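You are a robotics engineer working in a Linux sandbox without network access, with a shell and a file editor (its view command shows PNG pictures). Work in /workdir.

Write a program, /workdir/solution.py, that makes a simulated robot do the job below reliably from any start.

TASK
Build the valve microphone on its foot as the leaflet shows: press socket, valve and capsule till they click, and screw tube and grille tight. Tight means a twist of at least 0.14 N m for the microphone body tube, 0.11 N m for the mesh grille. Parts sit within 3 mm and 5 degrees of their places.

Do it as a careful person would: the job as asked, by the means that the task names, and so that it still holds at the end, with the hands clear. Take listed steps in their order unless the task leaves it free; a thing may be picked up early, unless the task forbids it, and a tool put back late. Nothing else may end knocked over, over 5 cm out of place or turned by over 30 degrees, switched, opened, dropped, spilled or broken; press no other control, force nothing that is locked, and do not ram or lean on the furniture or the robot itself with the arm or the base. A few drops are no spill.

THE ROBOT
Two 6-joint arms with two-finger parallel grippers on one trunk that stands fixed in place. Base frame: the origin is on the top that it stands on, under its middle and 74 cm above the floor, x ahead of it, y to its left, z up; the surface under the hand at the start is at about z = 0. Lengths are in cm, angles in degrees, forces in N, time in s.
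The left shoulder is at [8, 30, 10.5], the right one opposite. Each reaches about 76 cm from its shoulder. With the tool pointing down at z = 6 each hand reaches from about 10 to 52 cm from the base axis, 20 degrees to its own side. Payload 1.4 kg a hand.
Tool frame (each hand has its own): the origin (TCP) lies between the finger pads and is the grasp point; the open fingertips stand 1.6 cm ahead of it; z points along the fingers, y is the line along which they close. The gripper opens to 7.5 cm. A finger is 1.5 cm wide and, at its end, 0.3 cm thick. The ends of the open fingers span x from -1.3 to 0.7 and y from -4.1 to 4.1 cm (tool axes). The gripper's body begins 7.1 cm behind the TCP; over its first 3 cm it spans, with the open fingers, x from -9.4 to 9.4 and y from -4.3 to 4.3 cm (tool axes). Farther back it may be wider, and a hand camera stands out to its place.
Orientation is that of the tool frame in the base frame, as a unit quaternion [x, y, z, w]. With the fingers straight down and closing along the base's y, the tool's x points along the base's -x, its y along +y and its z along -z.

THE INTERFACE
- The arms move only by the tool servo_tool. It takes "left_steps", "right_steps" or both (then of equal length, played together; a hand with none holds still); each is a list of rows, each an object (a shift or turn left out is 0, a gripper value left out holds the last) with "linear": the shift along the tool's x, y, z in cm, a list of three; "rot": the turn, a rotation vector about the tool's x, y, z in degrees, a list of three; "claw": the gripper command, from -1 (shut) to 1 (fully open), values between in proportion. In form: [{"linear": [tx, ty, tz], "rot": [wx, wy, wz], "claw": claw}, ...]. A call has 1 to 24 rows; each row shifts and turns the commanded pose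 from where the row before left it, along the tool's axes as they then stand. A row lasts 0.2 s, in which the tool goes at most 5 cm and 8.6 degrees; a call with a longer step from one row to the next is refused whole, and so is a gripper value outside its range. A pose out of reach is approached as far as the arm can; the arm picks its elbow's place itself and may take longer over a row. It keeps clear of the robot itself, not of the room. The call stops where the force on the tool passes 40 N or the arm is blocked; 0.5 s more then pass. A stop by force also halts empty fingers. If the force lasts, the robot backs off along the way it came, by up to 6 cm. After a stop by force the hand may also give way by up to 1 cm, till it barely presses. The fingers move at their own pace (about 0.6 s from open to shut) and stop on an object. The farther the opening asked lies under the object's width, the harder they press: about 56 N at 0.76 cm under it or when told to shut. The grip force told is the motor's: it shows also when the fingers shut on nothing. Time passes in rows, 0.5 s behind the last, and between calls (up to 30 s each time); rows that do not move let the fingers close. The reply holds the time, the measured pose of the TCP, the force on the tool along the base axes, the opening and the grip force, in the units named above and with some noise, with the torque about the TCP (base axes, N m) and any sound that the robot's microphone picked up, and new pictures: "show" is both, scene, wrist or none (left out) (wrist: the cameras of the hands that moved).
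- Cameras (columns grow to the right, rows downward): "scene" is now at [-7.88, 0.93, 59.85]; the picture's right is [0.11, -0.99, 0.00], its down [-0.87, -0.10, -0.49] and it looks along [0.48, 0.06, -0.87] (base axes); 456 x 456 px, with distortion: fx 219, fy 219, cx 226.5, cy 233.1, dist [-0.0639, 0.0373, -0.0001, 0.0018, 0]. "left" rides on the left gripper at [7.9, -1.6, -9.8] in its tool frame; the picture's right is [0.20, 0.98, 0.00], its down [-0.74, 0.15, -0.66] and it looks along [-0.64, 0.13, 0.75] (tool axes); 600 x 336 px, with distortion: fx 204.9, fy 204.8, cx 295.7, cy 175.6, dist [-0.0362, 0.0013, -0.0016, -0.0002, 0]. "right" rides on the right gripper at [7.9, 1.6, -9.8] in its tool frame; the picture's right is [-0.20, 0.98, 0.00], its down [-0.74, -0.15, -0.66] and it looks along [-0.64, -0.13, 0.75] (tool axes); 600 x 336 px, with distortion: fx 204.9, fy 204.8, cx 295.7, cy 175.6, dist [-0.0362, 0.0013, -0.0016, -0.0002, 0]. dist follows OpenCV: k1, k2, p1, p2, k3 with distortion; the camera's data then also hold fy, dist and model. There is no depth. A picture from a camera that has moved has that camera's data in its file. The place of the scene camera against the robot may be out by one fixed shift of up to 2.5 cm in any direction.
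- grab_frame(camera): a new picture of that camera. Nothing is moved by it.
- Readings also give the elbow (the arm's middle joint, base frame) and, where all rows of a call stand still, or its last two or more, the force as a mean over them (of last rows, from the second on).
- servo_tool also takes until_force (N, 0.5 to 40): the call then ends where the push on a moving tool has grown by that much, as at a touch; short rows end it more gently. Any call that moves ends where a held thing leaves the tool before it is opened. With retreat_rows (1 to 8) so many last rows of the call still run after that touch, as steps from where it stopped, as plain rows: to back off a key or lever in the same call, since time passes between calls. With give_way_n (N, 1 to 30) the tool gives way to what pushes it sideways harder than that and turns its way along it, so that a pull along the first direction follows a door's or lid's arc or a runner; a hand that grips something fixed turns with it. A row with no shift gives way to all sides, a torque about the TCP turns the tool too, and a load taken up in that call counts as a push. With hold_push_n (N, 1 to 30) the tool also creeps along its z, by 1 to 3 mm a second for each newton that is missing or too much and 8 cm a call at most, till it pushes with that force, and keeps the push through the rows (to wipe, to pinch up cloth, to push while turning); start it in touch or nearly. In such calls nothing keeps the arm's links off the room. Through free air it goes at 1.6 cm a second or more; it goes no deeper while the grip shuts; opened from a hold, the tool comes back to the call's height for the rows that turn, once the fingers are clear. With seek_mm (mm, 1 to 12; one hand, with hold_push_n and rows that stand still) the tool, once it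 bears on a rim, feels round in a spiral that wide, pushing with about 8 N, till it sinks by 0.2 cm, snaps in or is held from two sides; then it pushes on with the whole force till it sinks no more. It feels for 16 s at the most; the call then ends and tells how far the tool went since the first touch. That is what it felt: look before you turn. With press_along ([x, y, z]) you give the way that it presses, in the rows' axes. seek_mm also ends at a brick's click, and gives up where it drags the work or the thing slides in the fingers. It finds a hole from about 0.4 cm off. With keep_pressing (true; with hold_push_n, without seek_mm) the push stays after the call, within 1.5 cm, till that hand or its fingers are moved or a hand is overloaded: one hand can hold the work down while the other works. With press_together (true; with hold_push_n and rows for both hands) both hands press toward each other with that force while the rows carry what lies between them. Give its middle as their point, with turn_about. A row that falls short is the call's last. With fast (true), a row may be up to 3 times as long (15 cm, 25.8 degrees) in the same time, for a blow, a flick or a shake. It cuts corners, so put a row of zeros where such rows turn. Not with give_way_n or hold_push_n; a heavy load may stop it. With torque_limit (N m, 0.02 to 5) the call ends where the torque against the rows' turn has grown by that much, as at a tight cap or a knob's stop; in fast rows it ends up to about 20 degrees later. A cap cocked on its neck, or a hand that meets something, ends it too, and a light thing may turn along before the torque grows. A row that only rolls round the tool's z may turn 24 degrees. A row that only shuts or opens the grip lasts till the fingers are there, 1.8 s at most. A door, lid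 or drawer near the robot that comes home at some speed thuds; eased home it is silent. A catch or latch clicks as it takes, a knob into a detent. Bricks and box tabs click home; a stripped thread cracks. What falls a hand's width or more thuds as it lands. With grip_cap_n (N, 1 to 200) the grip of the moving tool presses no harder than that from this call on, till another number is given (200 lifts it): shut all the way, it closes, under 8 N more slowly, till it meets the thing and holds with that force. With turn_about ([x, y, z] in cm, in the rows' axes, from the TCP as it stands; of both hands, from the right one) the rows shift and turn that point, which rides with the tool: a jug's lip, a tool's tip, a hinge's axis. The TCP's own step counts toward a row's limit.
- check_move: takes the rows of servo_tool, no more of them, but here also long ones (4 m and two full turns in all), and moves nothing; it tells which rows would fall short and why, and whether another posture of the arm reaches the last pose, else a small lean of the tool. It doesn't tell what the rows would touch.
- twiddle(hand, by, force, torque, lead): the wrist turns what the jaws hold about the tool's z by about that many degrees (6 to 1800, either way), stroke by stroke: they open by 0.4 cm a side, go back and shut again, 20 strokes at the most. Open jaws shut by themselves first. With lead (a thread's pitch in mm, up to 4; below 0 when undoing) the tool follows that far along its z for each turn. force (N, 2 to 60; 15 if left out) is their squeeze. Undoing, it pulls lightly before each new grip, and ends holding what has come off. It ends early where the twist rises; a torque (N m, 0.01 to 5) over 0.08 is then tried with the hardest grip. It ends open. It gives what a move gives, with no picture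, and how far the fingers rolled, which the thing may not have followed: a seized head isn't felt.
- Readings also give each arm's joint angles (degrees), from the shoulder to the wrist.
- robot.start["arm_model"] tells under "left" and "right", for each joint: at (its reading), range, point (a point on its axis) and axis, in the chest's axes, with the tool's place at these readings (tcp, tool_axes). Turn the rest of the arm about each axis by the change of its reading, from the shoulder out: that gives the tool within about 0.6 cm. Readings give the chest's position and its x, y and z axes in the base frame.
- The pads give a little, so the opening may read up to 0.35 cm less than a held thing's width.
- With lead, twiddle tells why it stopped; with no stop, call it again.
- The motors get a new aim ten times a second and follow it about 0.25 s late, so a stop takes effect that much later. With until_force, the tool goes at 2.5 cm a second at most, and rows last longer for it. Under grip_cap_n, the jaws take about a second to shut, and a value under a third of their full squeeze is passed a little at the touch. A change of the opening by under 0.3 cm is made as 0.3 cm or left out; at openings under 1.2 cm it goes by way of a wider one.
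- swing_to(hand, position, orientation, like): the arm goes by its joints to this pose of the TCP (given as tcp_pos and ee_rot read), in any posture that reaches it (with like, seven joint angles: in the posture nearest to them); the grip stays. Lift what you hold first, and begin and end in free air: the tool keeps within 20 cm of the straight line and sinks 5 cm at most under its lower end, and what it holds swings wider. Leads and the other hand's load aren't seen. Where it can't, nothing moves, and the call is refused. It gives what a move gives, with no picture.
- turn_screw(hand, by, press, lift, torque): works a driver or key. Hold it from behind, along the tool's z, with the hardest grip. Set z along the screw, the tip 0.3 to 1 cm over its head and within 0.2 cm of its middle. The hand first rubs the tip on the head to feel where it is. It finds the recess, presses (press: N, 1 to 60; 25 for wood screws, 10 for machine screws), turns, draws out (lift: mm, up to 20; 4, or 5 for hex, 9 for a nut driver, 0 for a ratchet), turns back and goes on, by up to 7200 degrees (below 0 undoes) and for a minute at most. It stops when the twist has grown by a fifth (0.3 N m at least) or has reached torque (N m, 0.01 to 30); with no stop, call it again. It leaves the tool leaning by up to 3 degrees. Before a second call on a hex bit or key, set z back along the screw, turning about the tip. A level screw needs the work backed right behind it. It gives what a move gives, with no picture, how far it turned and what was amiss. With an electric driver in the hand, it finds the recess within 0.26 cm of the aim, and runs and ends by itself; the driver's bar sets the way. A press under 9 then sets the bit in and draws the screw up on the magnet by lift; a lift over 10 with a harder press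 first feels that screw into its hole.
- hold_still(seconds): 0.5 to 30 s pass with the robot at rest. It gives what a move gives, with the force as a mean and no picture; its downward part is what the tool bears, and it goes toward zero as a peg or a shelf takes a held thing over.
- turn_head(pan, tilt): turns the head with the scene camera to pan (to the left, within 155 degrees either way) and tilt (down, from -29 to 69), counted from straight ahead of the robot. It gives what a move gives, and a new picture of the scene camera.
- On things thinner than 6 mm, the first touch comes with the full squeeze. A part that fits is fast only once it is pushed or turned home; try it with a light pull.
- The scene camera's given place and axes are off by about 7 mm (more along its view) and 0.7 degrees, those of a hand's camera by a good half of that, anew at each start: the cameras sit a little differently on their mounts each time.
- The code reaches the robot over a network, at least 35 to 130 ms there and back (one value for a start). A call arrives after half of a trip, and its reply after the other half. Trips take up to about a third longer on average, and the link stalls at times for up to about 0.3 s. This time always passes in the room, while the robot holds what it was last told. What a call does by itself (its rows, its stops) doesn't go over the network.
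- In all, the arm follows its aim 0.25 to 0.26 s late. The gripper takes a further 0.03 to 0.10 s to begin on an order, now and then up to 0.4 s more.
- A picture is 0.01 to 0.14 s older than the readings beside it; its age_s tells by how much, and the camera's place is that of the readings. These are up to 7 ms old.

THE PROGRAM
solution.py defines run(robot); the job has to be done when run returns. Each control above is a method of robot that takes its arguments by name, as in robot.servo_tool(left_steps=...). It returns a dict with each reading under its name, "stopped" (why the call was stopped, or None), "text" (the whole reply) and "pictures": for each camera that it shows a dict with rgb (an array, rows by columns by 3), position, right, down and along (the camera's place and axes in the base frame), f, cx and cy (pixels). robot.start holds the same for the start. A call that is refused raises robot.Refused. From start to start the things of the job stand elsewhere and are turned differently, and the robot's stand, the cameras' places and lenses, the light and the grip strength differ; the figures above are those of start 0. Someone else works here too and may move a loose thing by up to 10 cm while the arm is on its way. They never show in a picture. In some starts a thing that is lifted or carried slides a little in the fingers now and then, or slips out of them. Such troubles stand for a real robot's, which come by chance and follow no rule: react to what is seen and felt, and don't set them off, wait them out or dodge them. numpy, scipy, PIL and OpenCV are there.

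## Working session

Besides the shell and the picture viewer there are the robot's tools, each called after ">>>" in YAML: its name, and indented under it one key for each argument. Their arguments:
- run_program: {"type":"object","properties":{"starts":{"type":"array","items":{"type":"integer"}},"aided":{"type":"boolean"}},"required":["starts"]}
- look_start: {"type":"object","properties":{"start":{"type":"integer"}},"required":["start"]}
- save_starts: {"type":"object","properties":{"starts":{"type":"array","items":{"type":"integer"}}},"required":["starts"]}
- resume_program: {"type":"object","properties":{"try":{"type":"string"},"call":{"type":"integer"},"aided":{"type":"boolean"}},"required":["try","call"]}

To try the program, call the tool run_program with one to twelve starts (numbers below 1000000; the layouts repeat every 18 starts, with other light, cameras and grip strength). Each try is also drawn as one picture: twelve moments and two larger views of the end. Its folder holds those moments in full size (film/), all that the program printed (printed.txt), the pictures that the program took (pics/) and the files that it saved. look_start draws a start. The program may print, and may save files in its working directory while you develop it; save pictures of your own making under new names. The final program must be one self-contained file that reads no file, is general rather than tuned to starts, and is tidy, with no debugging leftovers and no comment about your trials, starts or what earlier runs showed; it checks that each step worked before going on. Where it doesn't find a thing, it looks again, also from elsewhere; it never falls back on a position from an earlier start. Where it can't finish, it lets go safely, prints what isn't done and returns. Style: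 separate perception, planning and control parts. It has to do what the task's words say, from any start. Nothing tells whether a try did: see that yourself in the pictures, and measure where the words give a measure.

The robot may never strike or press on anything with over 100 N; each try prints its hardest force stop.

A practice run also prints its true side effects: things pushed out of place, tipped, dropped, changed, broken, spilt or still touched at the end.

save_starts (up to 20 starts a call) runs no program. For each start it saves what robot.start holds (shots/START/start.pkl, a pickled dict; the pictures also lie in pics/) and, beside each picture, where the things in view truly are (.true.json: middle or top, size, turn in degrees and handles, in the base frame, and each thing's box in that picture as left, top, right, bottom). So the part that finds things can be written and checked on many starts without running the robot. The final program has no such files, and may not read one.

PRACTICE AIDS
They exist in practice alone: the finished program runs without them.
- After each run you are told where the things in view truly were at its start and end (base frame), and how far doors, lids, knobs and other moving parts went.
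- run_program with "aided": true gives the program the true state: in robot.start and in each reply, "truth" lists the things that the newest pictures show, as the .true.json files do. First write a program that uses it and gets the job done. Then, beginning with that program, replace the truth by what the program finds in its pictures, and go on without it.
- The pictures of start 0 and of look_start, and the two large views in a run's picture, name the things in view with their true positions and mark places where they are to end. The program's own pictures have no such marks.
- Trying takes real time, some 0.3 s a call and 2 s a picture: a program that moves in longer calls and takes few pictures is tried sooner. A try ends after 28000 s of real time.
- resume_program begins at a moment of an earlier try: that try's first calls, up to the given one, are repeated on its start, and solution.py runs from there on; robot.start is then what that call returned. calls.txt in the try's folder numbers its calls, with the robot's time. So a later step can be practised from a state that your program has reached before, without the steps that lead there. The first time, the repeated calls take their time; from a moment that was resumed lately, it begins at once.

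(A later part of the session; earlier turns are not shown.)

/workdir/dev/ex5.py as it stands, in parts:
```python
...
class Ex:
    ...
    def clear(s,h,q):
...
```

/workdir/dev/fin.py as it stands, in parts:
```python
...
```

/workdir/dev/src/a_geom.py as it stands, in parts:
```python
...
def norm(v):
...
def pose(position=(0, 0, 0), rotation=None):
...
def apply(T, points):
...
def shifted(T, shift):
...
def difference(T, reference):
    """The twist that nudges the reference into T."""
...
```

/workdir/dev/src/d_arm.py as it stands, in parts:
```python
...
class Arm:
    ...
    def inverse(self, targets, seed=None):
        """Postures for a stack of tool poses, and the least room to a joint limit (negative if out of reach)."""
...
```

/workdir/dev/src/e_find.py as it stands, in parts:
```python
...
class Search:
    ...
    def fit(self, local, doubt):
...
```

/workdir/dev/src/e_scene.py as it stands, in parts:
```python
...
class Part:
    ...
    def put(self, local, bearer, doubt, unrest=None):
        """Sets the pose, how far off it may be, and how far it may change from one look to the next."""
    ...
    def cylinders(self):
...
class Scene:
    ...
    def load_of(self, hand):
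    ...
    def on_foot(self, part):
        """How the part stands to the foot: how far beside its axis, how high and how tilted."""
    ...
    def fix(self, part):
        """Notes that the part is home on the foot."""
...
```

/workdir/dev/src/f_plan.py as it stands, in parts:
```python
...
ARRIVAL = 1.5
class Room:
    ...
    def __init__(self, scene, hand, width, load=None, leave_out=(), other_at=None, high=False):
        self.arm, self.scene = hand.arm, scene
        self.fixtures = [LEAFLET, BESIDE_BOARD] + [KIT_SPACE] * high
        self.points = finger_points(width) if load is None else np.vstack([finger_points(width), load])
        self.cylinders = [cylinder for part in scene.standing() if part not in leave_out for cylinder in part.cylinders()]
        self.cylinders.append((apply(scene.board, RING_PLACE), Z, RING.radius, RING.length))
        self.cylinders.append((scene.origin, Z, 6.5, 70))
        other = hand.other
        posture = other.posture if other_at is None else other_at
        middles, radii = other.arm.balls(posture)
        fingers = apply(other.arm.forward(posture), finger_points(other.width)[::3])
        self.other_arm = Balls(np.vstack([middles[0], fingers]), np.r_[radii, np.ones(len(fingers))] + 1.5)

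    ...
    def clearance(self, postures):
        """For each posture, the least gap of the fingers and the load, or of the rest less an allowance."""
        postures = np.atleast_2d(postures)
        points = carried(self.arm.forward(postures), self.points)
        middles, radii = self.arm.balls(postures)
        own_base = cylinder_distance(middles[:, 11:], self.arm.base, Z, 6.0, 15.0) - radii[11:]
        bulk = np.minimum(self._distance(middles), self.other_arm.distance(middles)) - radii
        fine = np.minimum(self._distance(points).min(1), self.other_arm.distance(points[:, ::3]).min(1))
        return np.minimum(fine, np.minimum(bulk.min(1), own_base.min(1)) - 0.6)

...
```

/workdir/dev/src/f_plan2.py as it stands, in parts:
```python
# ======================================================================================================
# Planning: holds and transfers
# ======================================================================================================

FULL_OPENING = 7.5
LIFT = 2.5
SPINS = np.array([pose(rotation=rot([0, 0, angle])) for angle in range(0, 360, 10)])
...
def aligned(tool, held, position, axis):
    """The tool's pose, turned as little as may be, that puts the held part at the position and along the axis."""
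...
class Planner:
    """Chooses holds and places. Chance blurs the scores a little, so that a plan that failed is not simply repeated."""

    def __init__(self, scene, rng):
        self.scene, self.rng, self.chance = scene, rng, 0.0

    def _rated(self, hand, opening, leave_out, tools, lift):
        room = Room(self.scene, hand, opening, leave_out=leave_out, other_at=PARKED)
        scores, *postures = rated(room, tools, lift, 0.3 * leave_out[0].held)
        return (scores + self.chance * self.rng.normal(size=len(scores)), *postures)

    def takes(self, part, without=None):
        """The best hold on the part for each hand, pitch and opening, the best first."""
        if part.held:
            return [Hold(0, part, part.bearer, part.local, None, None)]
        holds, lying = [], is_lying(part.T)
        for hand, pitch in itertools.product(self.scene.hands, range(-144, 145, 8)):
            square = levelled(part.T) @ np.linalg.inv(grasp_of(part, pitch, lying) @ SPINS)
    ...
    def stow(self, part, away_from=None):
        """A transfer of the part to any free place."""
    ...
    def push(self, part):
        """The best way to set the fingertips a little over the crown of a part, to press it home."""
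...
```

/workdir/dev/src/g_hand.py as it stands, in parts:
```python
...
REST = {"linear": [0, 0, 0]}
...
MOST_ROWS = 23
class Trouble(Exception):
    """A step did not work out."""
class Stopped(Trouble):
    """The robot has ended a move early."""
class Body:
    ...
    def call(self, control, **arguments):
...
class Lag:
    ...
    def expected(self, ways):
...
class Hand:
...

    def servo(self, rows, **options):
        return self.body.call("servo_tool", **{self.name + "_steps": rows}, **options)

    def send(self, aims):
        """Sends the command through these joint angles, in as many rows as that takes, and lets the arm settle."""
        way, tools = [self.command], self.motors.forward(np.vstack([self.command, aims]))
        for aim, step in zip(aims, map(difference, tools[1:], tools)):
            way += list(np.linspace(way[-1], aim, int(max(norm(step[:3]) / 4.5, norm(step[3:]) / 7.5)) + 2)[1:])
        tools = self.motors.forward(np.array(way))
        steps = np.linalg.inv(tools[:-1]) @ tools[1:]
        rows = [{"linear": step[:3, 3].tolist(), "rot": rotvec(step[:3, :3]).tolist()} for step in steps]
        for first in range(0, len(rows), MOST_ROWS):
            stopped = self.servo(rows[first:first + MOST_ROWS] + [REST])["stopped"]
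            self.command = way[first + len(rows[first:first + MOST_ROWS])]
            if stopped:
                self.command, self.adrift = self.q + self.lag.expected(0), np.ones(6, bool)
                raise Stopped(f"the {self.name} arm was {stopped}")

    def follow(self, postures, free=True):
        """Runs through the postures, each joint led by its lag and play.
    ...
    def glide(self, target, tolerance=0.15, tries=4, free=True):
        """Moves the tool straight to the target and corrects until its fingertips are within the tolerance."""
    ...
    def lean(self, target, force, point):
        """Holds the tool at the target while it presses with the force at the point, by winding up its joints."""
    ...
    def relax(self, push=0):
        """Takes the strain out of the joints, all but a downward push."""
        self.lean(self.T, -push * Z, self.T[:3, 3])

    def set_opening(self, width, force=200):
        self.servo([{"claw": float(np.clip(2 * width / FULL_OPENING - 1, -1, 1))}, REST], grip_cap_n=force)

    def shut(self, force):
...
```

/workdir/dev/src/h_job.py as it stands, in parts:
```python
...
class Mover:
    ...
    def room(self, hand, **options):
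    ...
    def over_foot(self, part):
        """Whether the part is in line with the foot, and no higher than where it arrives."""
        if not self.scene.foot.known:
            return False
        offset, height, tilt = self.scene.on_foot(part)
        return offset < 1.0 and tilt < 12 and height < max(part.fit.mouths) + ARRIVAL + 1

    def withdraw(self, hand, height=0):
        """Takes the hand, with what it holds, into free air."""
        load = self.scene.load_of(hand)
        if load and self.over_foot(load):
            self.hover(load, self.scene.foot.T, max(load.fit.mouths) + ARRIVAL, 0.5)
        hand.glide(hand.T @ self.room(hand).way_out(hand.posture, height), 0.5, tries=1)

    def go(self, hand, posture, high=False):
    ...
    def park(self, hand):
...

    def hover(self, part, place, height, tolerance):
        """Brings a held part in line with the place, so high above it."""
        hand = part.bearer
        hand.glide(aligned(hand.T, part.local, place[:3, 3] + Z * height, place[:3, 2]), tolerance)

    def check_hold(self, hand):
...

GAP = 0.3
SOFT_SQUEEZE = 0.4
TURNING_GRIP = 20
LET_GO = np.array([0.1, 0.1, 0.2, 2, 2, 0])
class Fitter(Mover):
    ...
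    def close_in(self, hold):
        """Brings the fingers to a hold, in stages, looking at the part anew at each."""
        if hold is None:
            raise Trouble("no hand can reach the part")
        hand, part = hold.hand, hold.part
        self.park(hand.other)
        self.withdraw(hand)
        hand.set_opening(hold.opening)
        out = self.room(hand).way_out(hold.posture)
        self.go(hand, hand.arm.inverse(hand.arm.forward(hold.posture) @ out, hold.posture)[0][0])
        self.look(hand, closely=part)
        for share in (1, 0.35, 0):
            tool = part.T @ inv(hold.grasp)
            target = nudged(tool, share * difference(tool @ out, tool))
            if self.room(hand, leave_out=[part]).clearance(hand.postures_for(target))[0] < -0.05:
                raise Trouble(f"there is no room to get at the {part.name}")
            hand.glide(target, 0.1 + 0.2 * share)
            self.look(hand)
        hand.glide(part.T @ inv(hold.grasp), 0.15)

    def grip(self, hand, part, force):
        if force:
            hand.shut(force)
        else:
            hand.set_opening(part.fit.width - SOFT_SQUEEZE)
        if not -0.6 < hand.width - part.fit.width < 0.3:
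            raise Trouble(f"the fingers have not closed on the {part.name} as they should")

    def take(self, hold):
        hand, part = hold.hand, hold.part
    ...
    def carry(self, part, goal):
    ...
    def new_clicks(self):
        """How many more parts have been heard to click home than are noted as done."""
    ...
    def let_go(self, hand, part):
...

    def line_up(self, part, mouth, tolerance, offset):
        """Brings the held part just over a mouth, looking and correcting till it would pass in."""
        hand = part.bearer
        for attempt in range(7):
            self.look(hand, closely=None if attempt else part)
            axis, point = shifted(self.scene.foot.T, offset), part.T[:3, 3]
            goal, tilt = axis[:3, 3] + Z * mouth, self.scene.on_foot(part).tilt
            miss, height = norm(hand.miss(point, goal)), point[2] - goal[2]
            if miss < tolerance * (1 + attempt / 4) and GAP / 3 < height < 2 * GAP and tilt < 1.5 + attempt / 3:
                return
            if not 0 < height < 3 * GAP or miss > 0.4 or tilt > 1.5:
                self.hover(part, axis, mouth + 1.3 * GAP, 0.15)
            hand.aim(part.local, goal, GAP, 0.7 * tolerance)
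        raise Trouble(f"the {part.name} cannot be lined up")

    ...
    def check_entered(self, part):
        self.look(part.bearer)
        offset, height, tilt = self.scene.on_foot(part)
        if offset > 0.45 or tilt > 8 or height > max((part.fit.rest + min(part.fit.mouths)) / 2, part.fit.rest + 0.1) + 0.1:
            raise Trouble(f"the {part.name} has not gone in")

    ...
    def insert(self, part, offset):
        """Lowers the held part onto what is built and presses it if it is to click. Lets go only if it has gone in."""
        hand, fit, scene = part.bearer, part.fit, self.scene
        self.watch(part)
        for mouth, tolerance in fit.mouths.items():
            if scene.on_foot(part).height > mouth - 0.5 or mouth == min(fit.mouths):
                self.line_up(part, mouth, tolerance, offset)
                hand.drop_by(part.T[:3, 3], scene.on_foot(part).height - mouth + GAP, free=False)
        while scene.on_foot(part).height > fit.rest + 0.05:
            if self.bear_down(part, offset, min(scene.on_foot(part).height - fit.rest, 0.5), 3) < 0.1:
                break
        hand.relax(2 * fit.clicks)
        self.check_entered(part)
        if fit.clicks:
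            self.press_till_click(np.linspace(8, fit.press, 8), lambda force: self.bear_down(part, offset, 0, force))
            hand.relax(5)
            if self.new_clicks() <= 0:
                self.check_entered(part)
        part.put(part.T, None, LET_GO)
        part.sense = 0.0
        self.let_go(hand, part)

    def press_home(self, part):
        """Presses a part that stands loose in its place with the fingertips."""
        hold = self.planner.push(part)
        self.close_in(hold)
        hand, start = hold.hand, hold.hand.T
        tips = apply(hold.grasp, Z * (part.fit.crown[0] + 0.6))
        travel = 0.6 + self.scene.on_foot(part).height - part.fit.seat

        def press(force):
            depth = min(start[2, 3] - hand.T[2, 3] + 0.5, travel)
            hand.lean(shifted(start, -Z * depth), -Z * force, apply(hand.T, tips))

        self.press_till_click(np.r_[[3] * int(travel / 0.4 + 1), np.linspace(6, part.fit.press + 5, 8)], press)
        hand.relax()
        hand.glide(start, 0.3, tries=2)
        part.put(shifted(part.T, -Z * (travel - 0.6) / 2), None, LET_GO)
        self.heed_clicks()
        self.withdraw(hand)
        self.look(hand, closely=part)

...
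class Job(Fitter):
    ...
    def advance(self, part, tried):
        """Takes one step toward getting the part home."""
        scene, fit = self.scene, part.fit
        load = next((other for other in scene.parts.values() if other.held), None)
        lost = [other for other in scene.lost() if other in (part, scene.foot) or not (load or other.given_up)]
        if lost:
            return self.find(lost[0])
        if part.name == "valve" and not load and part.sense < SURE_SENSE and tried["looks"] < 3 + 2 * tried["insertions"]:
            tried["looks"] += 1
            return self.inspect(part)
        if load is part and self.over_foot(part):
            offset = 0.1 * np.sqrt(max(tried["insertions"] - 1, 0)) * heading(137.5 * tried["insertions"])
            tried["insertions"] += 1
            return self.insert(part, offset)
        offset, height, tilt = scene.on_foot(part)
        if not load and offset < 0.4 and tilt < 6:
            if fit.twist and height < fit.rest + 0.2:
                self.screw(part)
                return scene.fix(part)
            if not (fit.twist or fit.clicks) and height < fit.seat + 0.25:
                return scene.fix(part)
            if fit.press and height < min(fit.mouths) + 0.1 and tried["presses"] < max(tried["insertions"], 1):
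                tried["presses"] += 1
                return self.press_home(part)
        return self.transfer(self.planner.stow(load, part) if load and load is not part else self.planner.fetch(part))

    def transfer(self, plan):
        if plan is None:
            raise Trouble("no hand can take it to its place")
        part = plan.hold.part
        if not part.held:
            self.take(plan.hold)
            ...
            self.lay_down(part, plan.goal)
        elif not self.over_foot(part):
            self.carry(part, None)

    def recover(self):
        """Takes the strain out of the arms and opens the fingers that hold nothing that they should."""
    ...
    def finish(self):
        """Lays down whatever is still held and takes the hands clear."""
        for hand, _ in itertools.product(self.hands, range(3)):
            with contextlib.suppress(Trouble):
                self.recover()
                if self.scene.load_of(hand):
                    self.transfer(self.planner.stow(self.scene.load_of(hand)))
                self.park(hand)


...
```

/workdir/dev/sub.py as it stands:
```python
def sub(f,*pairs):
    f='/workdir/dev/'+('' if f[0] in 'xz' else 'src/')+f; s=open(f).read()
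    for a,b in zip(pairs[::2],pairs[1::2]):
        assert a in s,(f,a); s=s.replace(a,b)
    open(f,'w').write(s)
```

```bash
cd /workdir/dev; export OMP_NUM_THREADS=1; python - <<'E'
from sub import sub
sub('g_hand.py',
'''    def servo(self, rows, **options):
        return self.body.call("servo_tool", **{self.name + "_steps": rows}, **options)
''','''    def servo(self, rows, **options):
        """Plays the rows and tells what cut them short, if anything did. The command is then left where the arm is."""
        reply = self.body.call("servo_tool", **{self.name + "_steps": rows}, **options)
        hitch = reply["stopped"] or ("kept from a pose" if "out of reach" in reply["text"] else None)
        if hitch:
            self.command, self.adrift = self.q + self.lag.expected(0), np.ones(6, bool)
        return hitch
''',
'''            stopped = self.servo(rows[first:first + MOST_ROWS] + [REST])["stopped"]
            self.command = way[first + len(rows[first:first + MOST_ROWS])]
            if stopped:
                self.command, self.adrift = self.q + self.lag.expected(0), np.ones(6, bool)
                raise Stopped(f"the {self.name} arm was {stopped}")
''','''            hitch = self.servo(rows[first:first + MOST_ROWS] + [REST])
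            if hitch:
                raise Stopped(f"the {self.name} arm was {hitch}")
            self.command = way[min(first + MOST_ROWS, len(rows))]
''',
'''        """Takes the strain out of the joints, all but a downward push."""
        self.lean(self.T, -push * Z, self.T[:3, 3])

    def set_opening(self, width, force=200):
        self.servo([{"claw": float(np.clip(2 * width / FULL_OPENING - 1, -1, 1))}, REST], grip_cap_n=force)
''','''        """Takes the strain out of the joints, all but a downward push, and again if the arm springs back."""
        for _ in range(3):
            T = self.T
            self.lean(T, -push * Z, T[:3, 3])
            if norm(difference(self.T, T)[:3]) < 0.3:
                return

    def set_opening(self, width):
        """A soft part that gives may end the call before the fingers are there; it is then repeated."""
        for _ in range(3):
            if not self.servo([{"claw": float(np.clip(2 * width / FULL_OPENING - 1, -1, 1))}, REST], grip_cap_n=200):
                return
''')
sub('f_plan.py',
'''        self.cylinders.append((scene.origin, Z, 6.5, 70))
        other = hand.other
''','''        other = hand.other
        self.cylinders += [(scene.origin, Z, 6.5, 70), (other.arm.base, Z, 7.2, 28)]
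''','self.arm.base, Z, 6.0, 15.0)','self.arm.base, Z, 5.8, 21)')
sub('f_plan2.py',
'''    """Chooses holds and places. Chance blurs the scores a little, so that a plan that failed is not simply repeated."""

    def __init__(self, scene, rng):
        self.scene, self.rng, self.chance = scene, rng, 0.0
''','''    """Chooses holds and places.

    So that a plan that failed is not simply repeated, chance blurs the scores a little, and a hand that keeps
    missing a part is rated lower for it.
    """

    def __init__(self, scene, rng):
        self.scene, self.rng, self.chance, self.misses = scene, rng, 0.0, collections.Counter()
''',
'''        return (scores + self.chance * self.rng.normal(size=len(scores)), *postures)
''','''        scores += self.chance * self.rng.normal(size=len(scores)) - 0.2 * max(self.misses[leave_out[0], hand] - 1, 0)
        return (scores, *postures)
''')
sub('h_job.py',
'''        if load and self.over_foot(load):
            self.hover(load, self.scene.foot.T, max(load.fit.mouths) + ARRIVAL, 0.5)
''','''        if load and self.over_foot(load):
            with contextlib.suppress(Trouble):
                hand.glide(shifted(hand.T, Z * (max(load.fit.mouths) + ARRIVAL - self.scene.on_foot(load).height)), 0.5)
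''',
'''        return offset < 1.0 and tilt < 12 and height < max(part.fit.mouths) + ARRIVAL + 1
''','''        return offset < 1.0 and tilt < 12 and height < max(part.fit.mouths) + ARRIVAL + 1

    def in_line(self, part):
        """Whether a held part is over the foot, and the arm can lead it up and down the axis from how it stands."""
        hand, heights = part.bearer, (part.fit.seat, max(part.fit.mouths) + 2 * GAP)
        tools = [aligned(hand.T, part.local, apply(self.scene.foot.T, Z * height), Z) for height in heights]
        return self.over_foot(part) and hand.arm.inverse(tools, hand.posture)[1].min() > 0
''',
'''    def hover(self, part, place, height, tolerance):
        """Brings a held part in line with the place, so high above it."""
        hand = part.bearer
        hand.glide(aligned(hand.T, part.local, place[:3, 3] + Z * height, place[:3, 2]), tolerance)
''','''    def hover(self, part, place, height, tolerance, **options):
        """Brings a held part in line with the place, so high above it."""
        hand = part.bearer
        hand.glide(aligned(hand.T, part.local, place[:3, 3] + Z * height, place[:3, 2]), tolerance, **options)
''',
'''GAP = 0.3
SOFT_SQUEEZE''','''SOFT_SQUEEZE''',
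'''# ======================================================================================================


class Mover:''','''# ======================================================================================================

GAP = 0.3


class Mover:''',
'''        hand, part = hold.hand, hold.part
        self.park(hand.other)
        self.withdraw(hand)
''','''        hand, part = hold.hand, hold.part
        self.planner.misses[part, hand] += 1
        self.park(hand.other)
        self.withdraw(hand)
''',
'''            raise Trouble(f"the fingers have not closed on the {part.name} as they should")
''','''            raise Trouble(f"the fingers have not closed on the {part.name} as they should")
        self.planner.misses[part, hand] = 0
''',
'''        if offset > 0.45 or tilt > 8 or height > max((part.fit.rest + min(part.fit.mouths)) / 2, part.fit.rest + 0.1) + 0.1:
''','''        mouth, rest = min(part.fit.mouths), part.fit.rest
        askew = (offset > 0.45 or tilt > 8) and height > mouth - 2
        if askew or height > max((rest + mouth) / 2, rest + 0.1) + 0.1:
''',
'''        while scene.on_foot(part).height > fit.rest + 0.05:
''','''        if scene.on_foot(part).height > fit.rest + 1.5:
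            self.hover(part, shifted(scene.foot.T, offset), fit.rest + GAP, 0.15, tries=1, free=False)
        while scene.on_foot(part).height > fit.rest + 0.05:
''',
'''            hand.relax(5)
            if self.new_clicks() <= 0:''','''            hand.relax(4)
            hand.relax()
            if self.new_clicks() <= 0:''',
'''        part.put(shifted(part.T, -Z * (travel - 0.6) / 2), None, LET_GO)
''','''        part.put(pose(part.T[:3, 3] - Z * (travel - 0.6) / 2), None, 1.5 * LET_GO)
''',
'''        if load is part and self.over_foot(part):
            offset''','''        if load is part and tried["insertions"] >= 4 * (tried["new holds"] + 1):
            tried["new holds"] += 1
            return self.transfer(self.planner.stow(part))
        if load is part and self.in_line(part):
            offset''',
'''        if not load and offset < 0.4 and tilt < 6:
''','''        if not load and offset < 0.4 and tilt < (12 if part.name == "foam" else 6):
''',
'''            if not (fit.twist or fit.clicks) and height < fit.seat + 0.25:
                return scene.fix(part)
            if fit.press and height < min(fit.mouths) + 0.1 and tried["presses"] < max(tried["insertions"], 1):
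''','''            if not (fit.twist or fit.clicks) and height < fit.seat + 0.2 and tilt < 2.2 + 0.6 * tried["presses"]:
                return scene.fix(part)
            if fit.press and height < min(fit.mouths) + 0.1 and tried["presses"] < tried["insertions"] + 1:
''',
'''        elif not self.over_foot(part):
            self.carry(part, None)
''','''        elif not self.in_line(part):
            self.carry(part, None)
''',
'''        """Lays down whatever is still held and takes the hands clear."""
        for hand, _ in itertools.product(self.hands, range(3)):
            with contextlib.suppress(Trouble):
                self.recover()
                if self.scene.load_of(hand):
                    self.transfer(self.planner.stow(self.scene.load_of(hand)))
                self.park(hand)
''','''        """Lays down whatever is still held, in a free place if it can, and takes the hands clear."""
        for hand, attempt in itertools.product(self.hands, range(5)):
            with contextlib.suppress(Trouble):
                self.recover()
                load = self.scene.load_of(hand)
                if load and attempt < 3:
                    self.transfer(self.planner.stow(load))
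                elif load:
                    self.set_down(load)
                self.park(hand)
''',
'''    def line_up(self, part, mouth, tolerance, offset):''','''    def set_down(self, part):
        """Lowers a held part straight down till it meets something, and lets it go there."""
        hand = part.bearer
        postures, reach = hand.arm.inverse([shifted(hand.T, -Z * depth) for depth in np.arange(0, 40, 0.3)], hand.posture)
        free = (reach > 0) & (self.room(hand).clearance(postures) > 0)
        hand.follow(postures[:max(np.argmin(free), 1)])
        part.put(part.T, None, 3 * LET_GO)
        self.let_go(hand, part)

    def line_up(self, part, mouth, tolerance, offset):''')
E
grep -n "set_opening" src/*.py; (python p1.py 0 > /tmp/p0.txt 2>&1 & python p1.py 1 > /tmp/p1.txt 2>&1; wait); cat /tmp/p0.txt /tmp/p1.txt | sort -n
```

```text
src/g_hand.py:223:    def set_opening(self, width):
src/h_job.py:158:        hand.set_opening(hold.opening)
src/h_job.py:175:            hand.set_opening(part.fit.width - SOFT_SQUEEZE)
src/h_job.py:214:        hand.set_opening(opening_for(part, 1.3))
src/h_job.py:346:            hand.set_opening(hold.opening)
src/h_job.py:435:                hand.set_opening(hand.width + 1.4)
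0 tra l8 -0.9|soc l8 -0.9|val l104 -2.4(5s)> r56 -1.7|tub l-56 -1.5(4s)> l24 -0.8 S120|cap r32 -1.1|gri l32 -0.9 S120|foa l32 -0.9
1 tra l8 -0.9|soc l8 -0.9|val [tube]r-48 -1.0> l80 -2.2> l56 -1.5|tub r32 -0.8 S120|cap r24 -0.8|gri r24 -0.8 S90|foa l32 -0.8
3 tra l8 -1.0|soc l-0 -1.0|val l-88 -2.4(4s)> l56 -1.7|tub r80 -2.5 S120|cap l24 -0.9|gri r32 -0.8 S120|foa l32 -0.9
4 tra l8 -0.9|soc r32 -1.3|val l120 -2.0(5s)> r48 -1.3|tub r-56 -1.5> l32 -0.8 S120|cap r40 -1.2|gri l40 -0.9 S120|foa l56 -1.3
5 tra l8 -0.9|soc l8 -0.9|val [tube]l56 -0.7(5s)> l128 -2.0(5s)> r48 -1.3|tub l32 -0.8 S120|cap l24 -0.9|gri r32 -0.8 S120|foa r40 -0.9
9 tra l-0 -0.9|soc l8 -1.1|val r32 -0.8|tub l-80 -2.1> r64 -1.4 S120|cap l24 -0.8|gri l24 -0.8 S120|foa l32 -0.9
11 tra l16 -1.0|soc l8 -1.0|val l64 -2.1|tub r96 -1.9> r56 -1.2 S120|cap r32 -1.1|gri r32 -0.9 S90|foa l48 -1.1
17 tra l16 -1.0|soc l8 -1.0|val l56 -1.6|tub r-64 -1.6> r32 -0.8 S120|cap l24 -0.8|gri l32 -0.8 S120|foa l32 -0.8
20 tra l-0 -0.9|soc l8 -1.0|val l-96 -2.4(5s)> l56 -1.7|tub l56n -2.5 S120|cap l16 -0.9|gri l24 -0.9 S120|foa r40 -1.3
24 tra l8 -1.0|soc l8 -1.0|val r-56 -2.2(5s)> l56 -1.5|tub l72 -1.9 S120|cap r24 -0.8|gri r24 -0.8 S120|foa l32 -0.8
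25 tra l8 -0.9|soc l8 -1.0|val l112 -2.2(5s)> l56 -1.5|tub l-64 -1.5> l32 -0.8 S120|cap l24 -1.0|gri l32 -0.8 S120|foa l32 -0.8
26 tra l8 -0.9|soc l-0 -1.0|val l-96 -2.6> l56 -1.6|tub r72 -1.9 S120|cap l24 -0.8|gri l32 -0.8 S90|foa l32 -1.0
28 tra l-0 -1.1|soc l-8 -1.3|val l64 -1.9|tub l24 -0.8 S120|cap l24 -0.9|gri l24 -0.8 S120|foa r40 -0.9
30 tra l8 -1.0|soc l8 -1.1|val l88 -2.2> l56 -1.5|tub r64 -1.6 S120|cap l24 -1.4|gri r24 -0.8 S120|foa l40 -0.9
31 tra l-0 -0.9|soc l-0 -1.1|val l-112 -2.4(5s)> l56 -1.7|tub l56 -1.8 S120|cap l16 -1.2|gri r32 -0.8 S90|foa l24 -1.0
32 tra r16 -1.0|soc r8 -1.0|val r72 -1.9|tub r-64 -1.5> l32 -0.8 S120|cap l24 -0.8|gri r24 -1.0 S120|foa l40 -0.9
33 tra l-0 -1.1|soc l-0 -1.1|val l112 -2.0(5s)> r48 -1.3|tub l-48 -1.6> l24 -0.8 S120|cap r-112 -2.7(5s)> r56 -2.0|gri l24 -0.8 S120|foa l32 -0.9
34 tra l8 -0.9|soc r24 -1.3|val l56 -1.9|tub r72 -2.0 S120|cap l32 -1.1|gri l48 -1.0 S90|foa l32 -0.8
```

```bash
cd /workdir/dev; export OMP_NUM_THREADS=1; python - <<'E'
from sub import sub
sub('h_job.py',
'''    def in_line(self, part):
''','''    def on_axis(self, part):
        """Whether the part stands true on the foot's axis, or is too far on to be anywhere else."""
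        offset, height, tilt = self.scene.on_foot(part)
        return self.over_foot(part) and (offset < 0.45 and tilt < 7 or height < min(part.fit.mouths) - 2)

    def in_line(self, part):
''',
'''        offset, height, tilt = self.scene.on_foot(part)
        mouth, rest = min(part.fit.mouths), part.fit.rest
        askew = (offset > 0.45 or tilt > 8) and height > mouth - 2
        if askew or height > max((rest + mouth) / 2, rest + 0.1) + 0.1:
''','''        highest = part.fit.rest + max((min(part.fit.mouths) - part.fit.rest) / 2, 0.1) + 0.1
        if not self.on_axis(part) or self.scene.on_foot(part).height > highest:
''',
'''        offset, height, tilt = scene.on_foot(part)
        if not load and offset < 0.4 and tilt < (12 if part.name == "foam" else 6):
''','''        if not load and self.on_axis(part):
            _, height, tilt = scene.on_foot(part)
''')
E
cd /workdir; dev/build.sh dev/zdev.py dev/x_full.py
```

```text
(no output)
```

>>> run_program:
  starts: [73,74,75,78,81,82,85,86,88,89]
  aided: true

```text
start 73: the program ran to its end; ended at 1509 s after 921 calls; force stops 0; side effects: none; picture: runs/034_start73/film.png
truly, at the start (base frame, cm): microphone foot middle [28.3, -1.3, 3.2], turned 90.0 degrees; output transformer middle [27.4, 23.1, 2.5], turned 102.0 degrees; foam pop shield middle [25.3, -14.6, 3.9], turned -90.0 degrees; valve socket middle [37.0, 24.0, 2.0], turned 108.0 degrees; glass valve middle [39.4, 6.1, 2.2], turned 71.0 degrees; microphone body tube middle [39.1, -1.8, 3.5], turned -130.0 degrees; microphone capsule middle [19.6, 10.9, 2.2], turned 46.0 degrees; mesh grille middle [37.5, -23.7, 3.5], turned 177.0 degrees; microphone leaflet middle [53.9, 7.9, 13.3], turned -90.0 degrees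; microphone kit board middle [30.8, 7.9, 0.8], turned -90.0 degrees; yellow kids t-shirt middle [31.2, 52.7, 2.7], its own corners (two of the hem, then the upper outer ends) [[24.3, 54.2, 0.1], [37.8, 63.7, 0.7], [38.8, 50.0, 0.2], [31.0, 51.4, 0.1]], the middle of its top edge [37.4, 49.9, 0.6], 20% lying open; stickers stock case middle [73.5, -20.0, 4.0], turned 0.0 degrees
truly, at the end (base frame, cm): microphone foot middle [28.3, -1.4, 3.2], turned 88.0 degrees; foam pop shield middle [28.4, -1.4, 17.6], turned -69.0 degrees; microphone body tube middle [28.3, -1.4, 9.5], turned 172.0 degrees; mesh grille middle [28.3, -1.4, 16.2], turned -140.0 degrees; yellow kids t-shirt middle [31.2, 52.7, 2.7], its own corners (two of the hem, then the upper outer ends) [[24.3, 54.2, 0.1], [37.8, 63.7, 0.7], [38.8, 50.0, 0.2], [31.0, 51.4, 0.1]], the middle of its top edge [37.4, 49.9, 0.6], 20% lying open; microphone kit board middle [30.8, 7.9, 0.8], turned -90.0 degrees
While fitting the valve: the tube is not where it was.
While fitting the valve: no hand can take it to its place.
While fitting the valve: the valve is not where it was.
done ['foam'] calls 922 time 1508.6 cpu 215

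start 74: the program ran to its end; ended at 1368 s after 837 calls; force stops 0; side effects: none; picture: runs/034_start74/film.png
truly, at the start (base frame, cm): microphone foot middle [25.7, 13.8, 3.2], turned 171.0 degrees; output transformer middle [33.3, 25.9, 2.5], turned -27.0 degrees; foam pop shield middle [12.4, -9.2, 3.3], turned 70.0 degrees; valve socket middle [38.0, 3.5, 2.0], turned -179.0 degrees; glass valve middle [27.0, 31.8, 2.2], turned 90.0 degrees; microphone body tube middle [36.4, 12.7, 3.5], turned 152.0 degrees; microphone capsule middle [20.1, -5.0, 2.2], turned 87.0 degrees; mesh grille middle [27.4, -19.0, 3.5], turned -163.0 degrees; microphone leaflet middle [54.4, 15.6, 13.3], turned -89.0 degrees; microphone kit board middle [29.0, 11.9, 0.8], turned -94.0 degrees; yellow kids t-shirt middle [31.2, 57.7, 2.7], its own corners (two of the hem, then the upper outer ends) [[24.3, 59.2, 0.1], [37.8, 68.7, 0.7], [38.8, 55.0, 0.2], [31.0, 56.4, 0.1]], the middle of its top edge [37.4, 54.9, 0.6], 20% lying open; stickers stock case middle [73.5, -15.0, 4.0], turned 0.0 degrees
truly, at the end (base frame, cm): microphone foot middle [25.7, 13.7, 3.2], turned 169.0 degrees; foam pop shield middle [25.8, 13.8, 17.6], turned -28.0 degrees; microphone body tube middle [25.7, 13.7, 9.5], turned 79.0 degrees; mesh grille middle [25.7, 13.7, 16.2], turned -141.0 degrees; yellow kids t-shirt middle [31.2, 57.7, 2.7], its own corners (two of the hem, then the upper outer ends) [[24.3, 59.2, 0.1], [37.8, 68.7, 0.7], [38.8, 55.0, 0.2], [31.0, 56.4, 0.1]], the middle of its top edge [37.4, 54.9, 0.6], 20% lying open; microphone kit board middle [29.0, 11.8, 0.8], turned -94.0 degrees; microphone leaflet middle [54.4, 15.6, 13.3], turned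 -89.0 degrees
done ['foam'] calls 838 time 1367.8 cpu 96

start 75: the program ran to its end; ended at 1454 s after 907 calls; force stops 0; side effects: none; picture: runs/034_start75/film.png
truly, at the start (base frame, cm): microphone foot middle [26.0, 12.8, 3.2], turned 162.0 degrees; output transformer middle [40.7, 8.5, 2.5], turned -109.0 degrees; foam pop shield middle [25.9, -11.2, 3.9], turned 165.0 degrees; valve socket middle [25.7, 32.2, 2.0], turned 144.0 degrees; glass valve middle [36.5, 13.8, 2.2], turned -48.0 degrees; microphone body tube middle [32.2, -1.4, 3.5], turned 12.0 degrees; microphone capsule middle [21.9, 1.1, 2.2], turned -112.0 degrees; mesh grille middle [41.5, -16.6, 3.5], turned 39.0 degrees; microphone leaflet middle [53.9, 12.9, 13.3], turned -90.0 degrees; microphone kit board middle [30.8, 12.9, 0.8], turned -90.0 degrees; yellow kids t-shirt middle [31.2, 57.7, 2.7], its own corners (two of the hem, then the upper outer ends) [[24.3, 59.2, 0.1], [37.8, 68.7, 0.7], [38.8, 55.0, 0.2], [31.0, 56.4, 0.1]], the middle of its top edge [37.4, 54.9, 0.6], 20% lying open; stickers stock case middle [73.5, -15.0, 4.0], turned 0.0 degrees
truly, at the end (base frame, cm): microphone foot middle [26.0, 12.9, 3.2], turned 159.0 degrees; foam pop shield middle [26.0, 12.9, 17.6], turned -134.0 degrees; microphone body tube middle [26.0, 12.9, 9.5], turned -145.0 degrees; mesh grille middle [26.0, 12.9, 16.2], turned 25.0 degrees; yellow kids t-shirt middle [31.2, 57.7, 2.7], its own corners (two of the hem, then the upper outer ends) [[24.3, 59.2, 0.1], [37.8, 68.7, 0.7], [38.8, 55.0, 0.2], [31.0, 56.4, 0.1]], the middle of its top edge [37.4, 54.9, 0.6], 20% lying open; microphone kit board middle [30.8, 12.9, 0.8], turned -90.0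 degrees
done ['foam'] calls 908 time 1454.4 cpu 104

start 78: the program ran to its end; ended at 1660 s after 990 calls; force stops 0; side effects: none; picture: runs/034_start78/film.png
truly, at the start (base frame, cm): microphone foot middle [30.6, 0.7, 3.2], turned -89.0 degrees; output transformer middle [40.6, 18.7, 2.5], turned -48.0 degrees; foam pop shield middle [15.4, -14.5, 2.8], turned -148.0 degrees; valve socket middle [28.1, 20.1, 2.0], turned -174.0 degrees; glass valve middle [40.7, 4.3, 2.2], turned 26.0 degrees; microphone body tube middle [27.8, -10.6, 3.5], turned -156.0 degrees; microphone capsule middle [20.1, 9.9, 2.2], turned -132.0 degrees; mesh grille middle [39.0, -26.2, 3.5], turned -139.0 degrees; yellow kids t-shirt middle [31.2, 47.7, 2.7], its own corners (two of the hem, then the upper outer ends) [[24.3, 49.2, 0.1], [37.8, 58.7, 0.7], [38.8, 45.0, 0.2], [31.0, 46.4, 0.1]], the middle of its top edge [37.4, 44.9, 0.6], 20% lying open; microphone leaflet middle [53.9, 2.9, 13.3], turned -90.0 degrees; microphone kit board middle [30.6, 0.7, 0.8], turned -89.0 degrees; stickers stock case middle [73.5, -25.0, 4.0], turned 0.0 degrees
truly, at the end (base frame, cm): microphone foot middle [29.8, 1.3, 3.2], turned -103.0 degrees; foam pop shield middle [29.8, 1.3, 17.6], turned -83.0 degrees; microphone body tube middle [29.8, 1.3, 9.5], turned 128.0 degrees; mesh grille middle [29.8, 1.3, 16.2], turned -98.0 degrees; yellow kids t-shirt middle [31.2, 47.7, 2.7], its own corners (two of the hem, then the upper outer ends) [[24.3, 49.2, 0.1], [37.8, 58.7, 0.7], [38.8, 45.0, 0.2], [31.0, 46.4, 0.1]], the middle of its top edge [37.4, 44.9, 0.6], 20% lying open
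While fitting the transformer: the transformer is not where it was.
done ['foam'] calls 991 time 1659.9 cpu 111

start 81: the program ran to its end; ended at 3384 s after 2059 calls; force stops 1, the hardest at 40 N; side effects: vm foam is still touched; picture: runs/034_start81/film.png
truly, at the start (base frame, cm): microphone foot middle [29.6, 10.0, 3.2], turned 68.0 degrees; output transformer middle [29.0, 25.4, 2.5], turned -82.0 degrees; foam pop shield middle [15.4, -15.3, 2.8], turned -39.0 degrees; valve socket middle [40.7, 27.4, 2.0], turned 83.0 degrees; glass valve middle [25.8, 20.9, 3.7], turned -90.0 degrees; microphone body tube middle [32.5, -4.6, 3.5], turned 100.0 degrees; microphone capsule middle [19.7, -5.6, 2.2], turned 28.0 degrees; mesh grille middle [35.9, -18.8, 3.5], turned 28.0 degrees; microphone leaflet middle [53.9, 7.9, 13.3], turned -90.0 degrees; microphone kit board middle [30.8, 7.9, 0.8], turned -90.0 degrees; yellow kids t-shirt middle [31.2, 52.7, 2.7], its own corners (two of the hem, then the upper outer ends) [[24.3, 54.2, 0.1], [37.8, 63.7, 0.7], [38.8, 50.0, 0.2], [31.0, 51.4, 0.1]], the middle of its top edge [37.4, 49.9, 0.6], 20% lying open; stickers stock case middle [73.5, -20.0, 4.0], turned 0.0 degrees
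truly, at the end (base frame, cm): microphone foot middle [29.6, 9.8, 3.2], turned 66.0 degrees; foam pop shield middle [15.4, -15.3, 2.8], turned -40.0 degrees; microphone body tube middle [29.6, 9.8, 9.5], turned 176.0 degrees; microphone capsule middle [29.6, 9.8, 14.9], turned 59.0 degrees; mesh grille middle [27.2, -8.4, 3.4], turned 150.0 degrees; yellow kids t-shirt middle [31.2, 52.7, 2.7], its own corners (two of the hem, then the upper outer ends) [[24.3, 54.2, 0.1], [37.8, 63.7, 0.7], [38.8, 50.0, 0.2], [31.0, 51.4, 0.1]], the middle of its top edge [37.4, 49.9, 0.6], 20% lying open; microphone kit board middle [30.8, 7.8, 0.8], turned -90.0 degrees; microphone leaflet middle [53.9, 7.9, 13.3], turned -90.0 degrees
While fitting the valve: the valve is not where it was.
While fitting the grille: the left arm was stopped in row 10 (left hand): the held thing left the tool; the commanded pose is now the measured one.
While fitting the grille: the grille cannot be lined up.
While fitting the grille: the right arm was stopped in row 2 (right hand): the arm was blocked; the commanded pose is now the measured one.
While fitting the grille: the grille cannot be put down as it is held.
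While fitting the grille: the right arm was kept from a pose.
While fitting the grille: the right arm was stopped in row 5 (right hand): the arm was blocked; the commanded pose is now the measured one.
While fitting the grille: the right arm was stopped in row 3 (right hand): the arm was blocked; the commanded pose is now the measured one.
STOPPED the grille would not go on
done ['capsule'] calls 2060 time 3383.6 cpu 217

start 82: the program ran to its end; ended at 1430 s after 863 calls; force stops 0; side effects: none; picture: runs/034_start82/film.png
truly, at the start (base frame, cm): microphone foot middle [28.8, 13.8, 3.2], turned -136.0 degrees; output transformer middle [36.1, 32.6, 2.5], turned -161.0 degrees; foam pop shield middle [15.0, 13.6, 3.9], turned 21.0 degrees; valve socket middle [20.9, 32.9, 2.0], turned 131.0 degrees; glass valve middle [26.6, 31.3, 2.2], turned -124.0 degrees; microphone body tube middle [31.3, -0.1, 6.3], turned -90.0 degrees; microphone capsule middle [20.5, -6.7, 2.2], turned -91.0 degrees; mesh grille middle [35.1, -16.6, 3.5], turned 72.0 degrees; microphone leaflet middle [49.2, 11.4, 13.3], turned -89.0 degrees; microphone kit board middle [25.8, 12.9, 0.8], turned -90.0 degrees; stickers stock case middle [68.5, -15.0, 4.0], turned 0.0 degrees; yellow kids t-shirt middle [26.2, 57.7, 2.7], its own corners (two of the hem, then the upper outer ends) [[19.3, 59.2, 0.1], [32.8, 68.7, 0.7], [33.8, 55.0, 0.2], [26.0, 56.4, 0.1]], the middle of its top edge [32.4, 54.9, 0.6], 20% lying open
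truly, at the end (base frame, cm): microphone foot middle [28.8, 13.8, 3.2], turned -138.0 degrees; foam pop shield middle [28.8, 13.7, 17.6], turned 3.0 degrees; microphone body tube middle [28.8, 13.8, 9.5], turned -70.0 degrees; mesh grille middle [28.8, 13.8, 16.2], turned 72.0 degrees; yellow kids t-shirt middle [26.2, 57.7, 2.7], its own corners (two of the hem, then the upper outer ends) [[19.3, 59.2, 0.1], [32.8, 68.7, 0.7], [33.8, 55.0, 0.2], [26.0, 56.4, 0.1]], the middle of its top edge [32.4, 54.9, 0.6], 20% lying open; microphone kit board middle [25.8, 12.9, 0.8], turned -90.0 degrees; microphone leaflet middle [49.2, 11.4, 13.3], turned -89.0 degrees
While fitting the foam: the foam has not gone in.
done ['foam'] calls 864 time 1429.9 cpu 90

start 85: the program ran to its end; ended at 1405 s after 865 calls; force stops 0; side effects: none; picture: runs/034_start85/film.png
truly, at the start (base frame, cm): microphone foot middle [27.4, 14.5, 3.2], turned -14.0 degrees; output transformer middle [31.2, 29.1, 2.5], turned 161.0 degrees; foam pop shield middle [20.4, -10.8, 3.9], turned -76.0 degrees; valve socket middle [39.8, 20.9, 2.0], turned 135.0 degrees; glass valve middle [25.8, 29.4, 2.2], turned 46.0 degrees; microphone body tube middle [39.2, -6.7, 3.5], turned -147.0 degrees; microphone capsule middle [16.3, 0.4, 1.1], turned 16.0 degrees; mesh grille middle [39.2, -15.7, 3.5], turned -88.0 degrees; microphone kit board middle [30.8, 12.9, 0.8], turned -90.0 degrees; microphone leaflet middle [54.2, 11.6, 13.3], turned -89.0 degrees; yellow kids t-shirt middle [31.2, 57.7, 2.7], its own corners (two of the hem, then the upper outer ends) [[24.3, 59.2, 0.1], [37.8, 68.7, 0.7], [38.8, 55.0, 0.2], [31.0, 56.4, 0.1]], the middle of its top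 edge [37.4, 54.9, 0.6], 20% lying open; stickers stock case middle [73.5, -15.0, 4.0], turned 0.0 degrees
truly, at the end (base frame, cm): microphone foot middle [27.4, 14.3, 3.2], turned -15.0 degrees; foam pop shield middle [27.4, 14.3, 17.6], turned -79.0 degrees; microphone body tube middle [27.4, 14.3, 9.5], turned -143.0 degrees; mesh grille middle [27.4, 14.3, 16.2], turned -47.0 degrees; yellow kids t-shirt middle [31.2, 57.7, 2.7], its own corners (two of the hem, then the upper outer ends) [[24.3, 59.2, 0.1], [37.8, 68.7, 0.7], [38.8, 55.0, 0.2], [31.0, 56.4, 0.1]], the middle of its top edge [37.4, 54.9, 0.6], 20% lying open; microphone kit board middle [30.8, 12.9, 0.8], turned -90.0 degrees
While fitting the foam: the fingers have not closed on the foam as they should.
done ['foam'] calls 866 time 1404.5 cpu 98

start 86: the program ran to its end; ended at 1387 s after 874 calls; force stops 0; side effects: none; picture: runs/034_start86/film.png
truly, at the start (base frame, cm): microphone foot middle [26.2, 4.0, 3.2], turned 164.0 degrees; output transformer middle [40.2, 1.7, 2.5], turned -41.0 degrees; foam pop shield middle [15.3, -16.5, 3.2], turned -23.0 degrees; valve socket middle [32.0, -7.0, 2.0], turned -72.0 degrees; glass valve middle [26.4, -13.2, 2.2], turned -179.0 degrees; microphone body tube middle [40.1, -18.5, 3.5], turned -134.0 degrees; microphone capsule middle [21.3, -7.8, 2.2], turned -144.0 degrees; mesh grille middle [29.3, -28.3, 3.5], turned -6.0 degrees; yellow kids t-shirt middle [31.2, 47.7, 2.7], its own corners (two of the hem, then the upper outer ends) [[24.3, 49.2, 0.1], [37.8, 58.7, 0.7], [38.8, 45.0, 0.2], [31.0, 46.4, 0.1]], the middle of its top edge [37.4, 44.9, 0.6], 20% lying open; microphone kit board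 middle [30.8, 2.9, 0.8], turned -90.0 degrees; microphone leaflet middle [54.1, 0.2, 13.3], turned -91.0 degrees; stickers stock case middle [73.5, -25.0, 4.0], turned 0.0 degrees
truly, at the end (base frame, cm): microphone foot middle [26.2, 3.9, 3.2], turned 163.0 degrees; foam pop shield middle [26.3, 3.9, 17.6], turned 79.0 degrees; microphone body tube middle [26.2, 3.9, 9.5], turned -17.0 degrees; mesh grille middle [26.2, 3.9, 16.2], turned 63.0 degrees; yellow kids t-shirt middle [31.2, 47.7, 2.7], its own corners (two of the hem, then the upper outer ends) [[24.3, 49.2, 0.1], [37.8, 58.7, 0.7], [38.8, 45.0, 0.2], [31.0, 46.4, 0.1]], the middle of its top edge [37.4, 44.9, 0.6], 20% lying open
While fitting the transformer: the transformer has not gone in.
done ['foam'] calls 875 time 1387.2 cpu 99

start 88: the program ran to its end; ended at 1075 s after 592 calls; force stops 0; side effects: none; picture: runs/034_start88/film.png
truly, at the start (base frame, cm): microphone foot middle [27.9, 1.4, 3.2], turned -73.0 degrees; output transformer middle [30.5, 19.0, 2.5], turned -166.0 degrees; foam pop shield middle [16.3, -19.7, 3.9], turned 1.0 degrees; valve socket middle [21.5, 24.3, 2.0], turned 93.0 degrees; glass valve middle [25.4, 16.0, 2.2], turned 27.0 degrees; microphone body tube middle [26.7, -12.9, 3.5], turned 86.0 degrees; microphone capsule middle [10.9, 5.5, 1.1], turned 86.0 degrees; mesh grille middle [28.6, -29.0, 3.5], turned -155.0 degrees; yellow kids t-shirt middle [26.2, 47.7, 2.7], its own corners (two of the hem, then the upper outer ends) [[19.3, 49.2, 0.1], [32.8, 58.7, 0.7], [33.8, 45.0, 0.2], [26.0, 46.4, 0.1]], the middle of its top edge [32.4, 44.9, 0.6], 20% lying open; microphone leaflet middle [49.6, 3.0, 13.3],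 turned -91.0 degrees; stickers stock case middle [68.5, -25.0, 4.0], turned 0.0 degrees; microphone kit board middle [25.8, 2.9, 0.8], turned -90.0 degrees
truly, at the end (base frame, cm): microphone foot middle [27.9, 1.4, 3.2], turned -74.0 degrees; foam pop shield middle [16.3, -19.7, 3.9], turned 1.0 degrees; microphone body tube middle [27.9, 1.4, 9.5], turned -86.0 degrees; microphone capsule middle [28.6, -7.2, 2.2], turned -127.0 degrees; mesh grille middle [28.6, -29.0, 3.5], turned -155.0 degrees; yellow kids t-shirt middle [26.2, 47.7, 2.7], its own corners (two of the hem, then the upper outer ends) [[19.3, 49.2, 0.1], [32.8, 58.7, 0.7], [33.8, 45.0, 0.2], [26.0, 46.4, 0.1]], the middle of its top edge [32.4, 44.9, 0.6], 20% lying open
While fitting the transformer: the tube is not where it was.
While fitting the tube: the tube is not where it was.
While fitting the capsule: the capsule has not gone in.
While fitting the capsule: the left hand cannot reach.
While fitting the capsule: the capsule is not where it was.
While fitting the capsule: no hand can take it to its place.
STOPPED the capsule would not go on
done ['tube'] calls 593 time 1074.5 cpu 124

start 89: the program ran to its end; ended at 1433 s after 849 calls; force stops 0; side effects: none; picture: runs/034_start89/film.png
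truly, at the start (base frame, cm): microphone foot middle [29.1, 2.8, 3.2], turned -90.0 degrees; output transformer middle [38.2, 23.5, 2.5], turned 20.0 degrees; foam pop shield middle [17.5, -14.9, 3.9], turned 32.0 degrees; valve socket middle [29.1, 15.4, 2.0], turned 104.0 degrees; glass valve middle [29.5, 21.0, 2.2], turned 93.0 degrees; microphone body tube middle [29.9, -10.1, 3.5], turned -145.0 degrees; microphone capsule middle [18.2, -7.0, 2.2], turned 71.0 degrees; mesh grille middle [31.2, -19.7, 3.5], turned -114.0 degrees; yellow kids t-shirt middle [31.2, 47.7, 2.7], its own corners (two of the hem, then the upper outer ends) [[24.3, 49.2, 0.1], [37.8, 58.7, 0.7], [38.8, 45.0, 0.2], [31.0, 46.4, 0.1]], the middle of its top edge [37.4, 44.9, 0.6], 20% lying open; microphone leaflet middle [53.9, 2.9, 13.3], turned -90.0 degrees; microphone kit board middle [29.1, 2.8, 0.8], turned -90.0 degrees; stickers stock case middle [73.5, -25.0, 4.0], turned 0.0 degrees
truly, at the end (base frame, cm): microphone foot middle [29.2, 2.8, 3.2], turned -92.0 degrees; foam pop shield middle [29.3, 2.8, 17.6], turned 66.0 degrees; microphone body tube middle [29.2, 2.8, 9.5], turned -80.0 degrees; mesh grille middle [29.2, 2.8, 16.2], turned -88.0 degrees; yellow kids t-shirt middle [31.2, 47.7, 2.7], its own corners (two of the hem, then the upper outer ends) [[24.3, 49.2, 0.1], [37.8, 58.7, 0.7], [38.8, 45.0, 0.2], [31.0, 46.4, 0.1]], the middle of its top edge [37.4, 44.9, 0.6], 20% lying open
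done ['foam'] calls 850 time 1432.5 cpu 93
```

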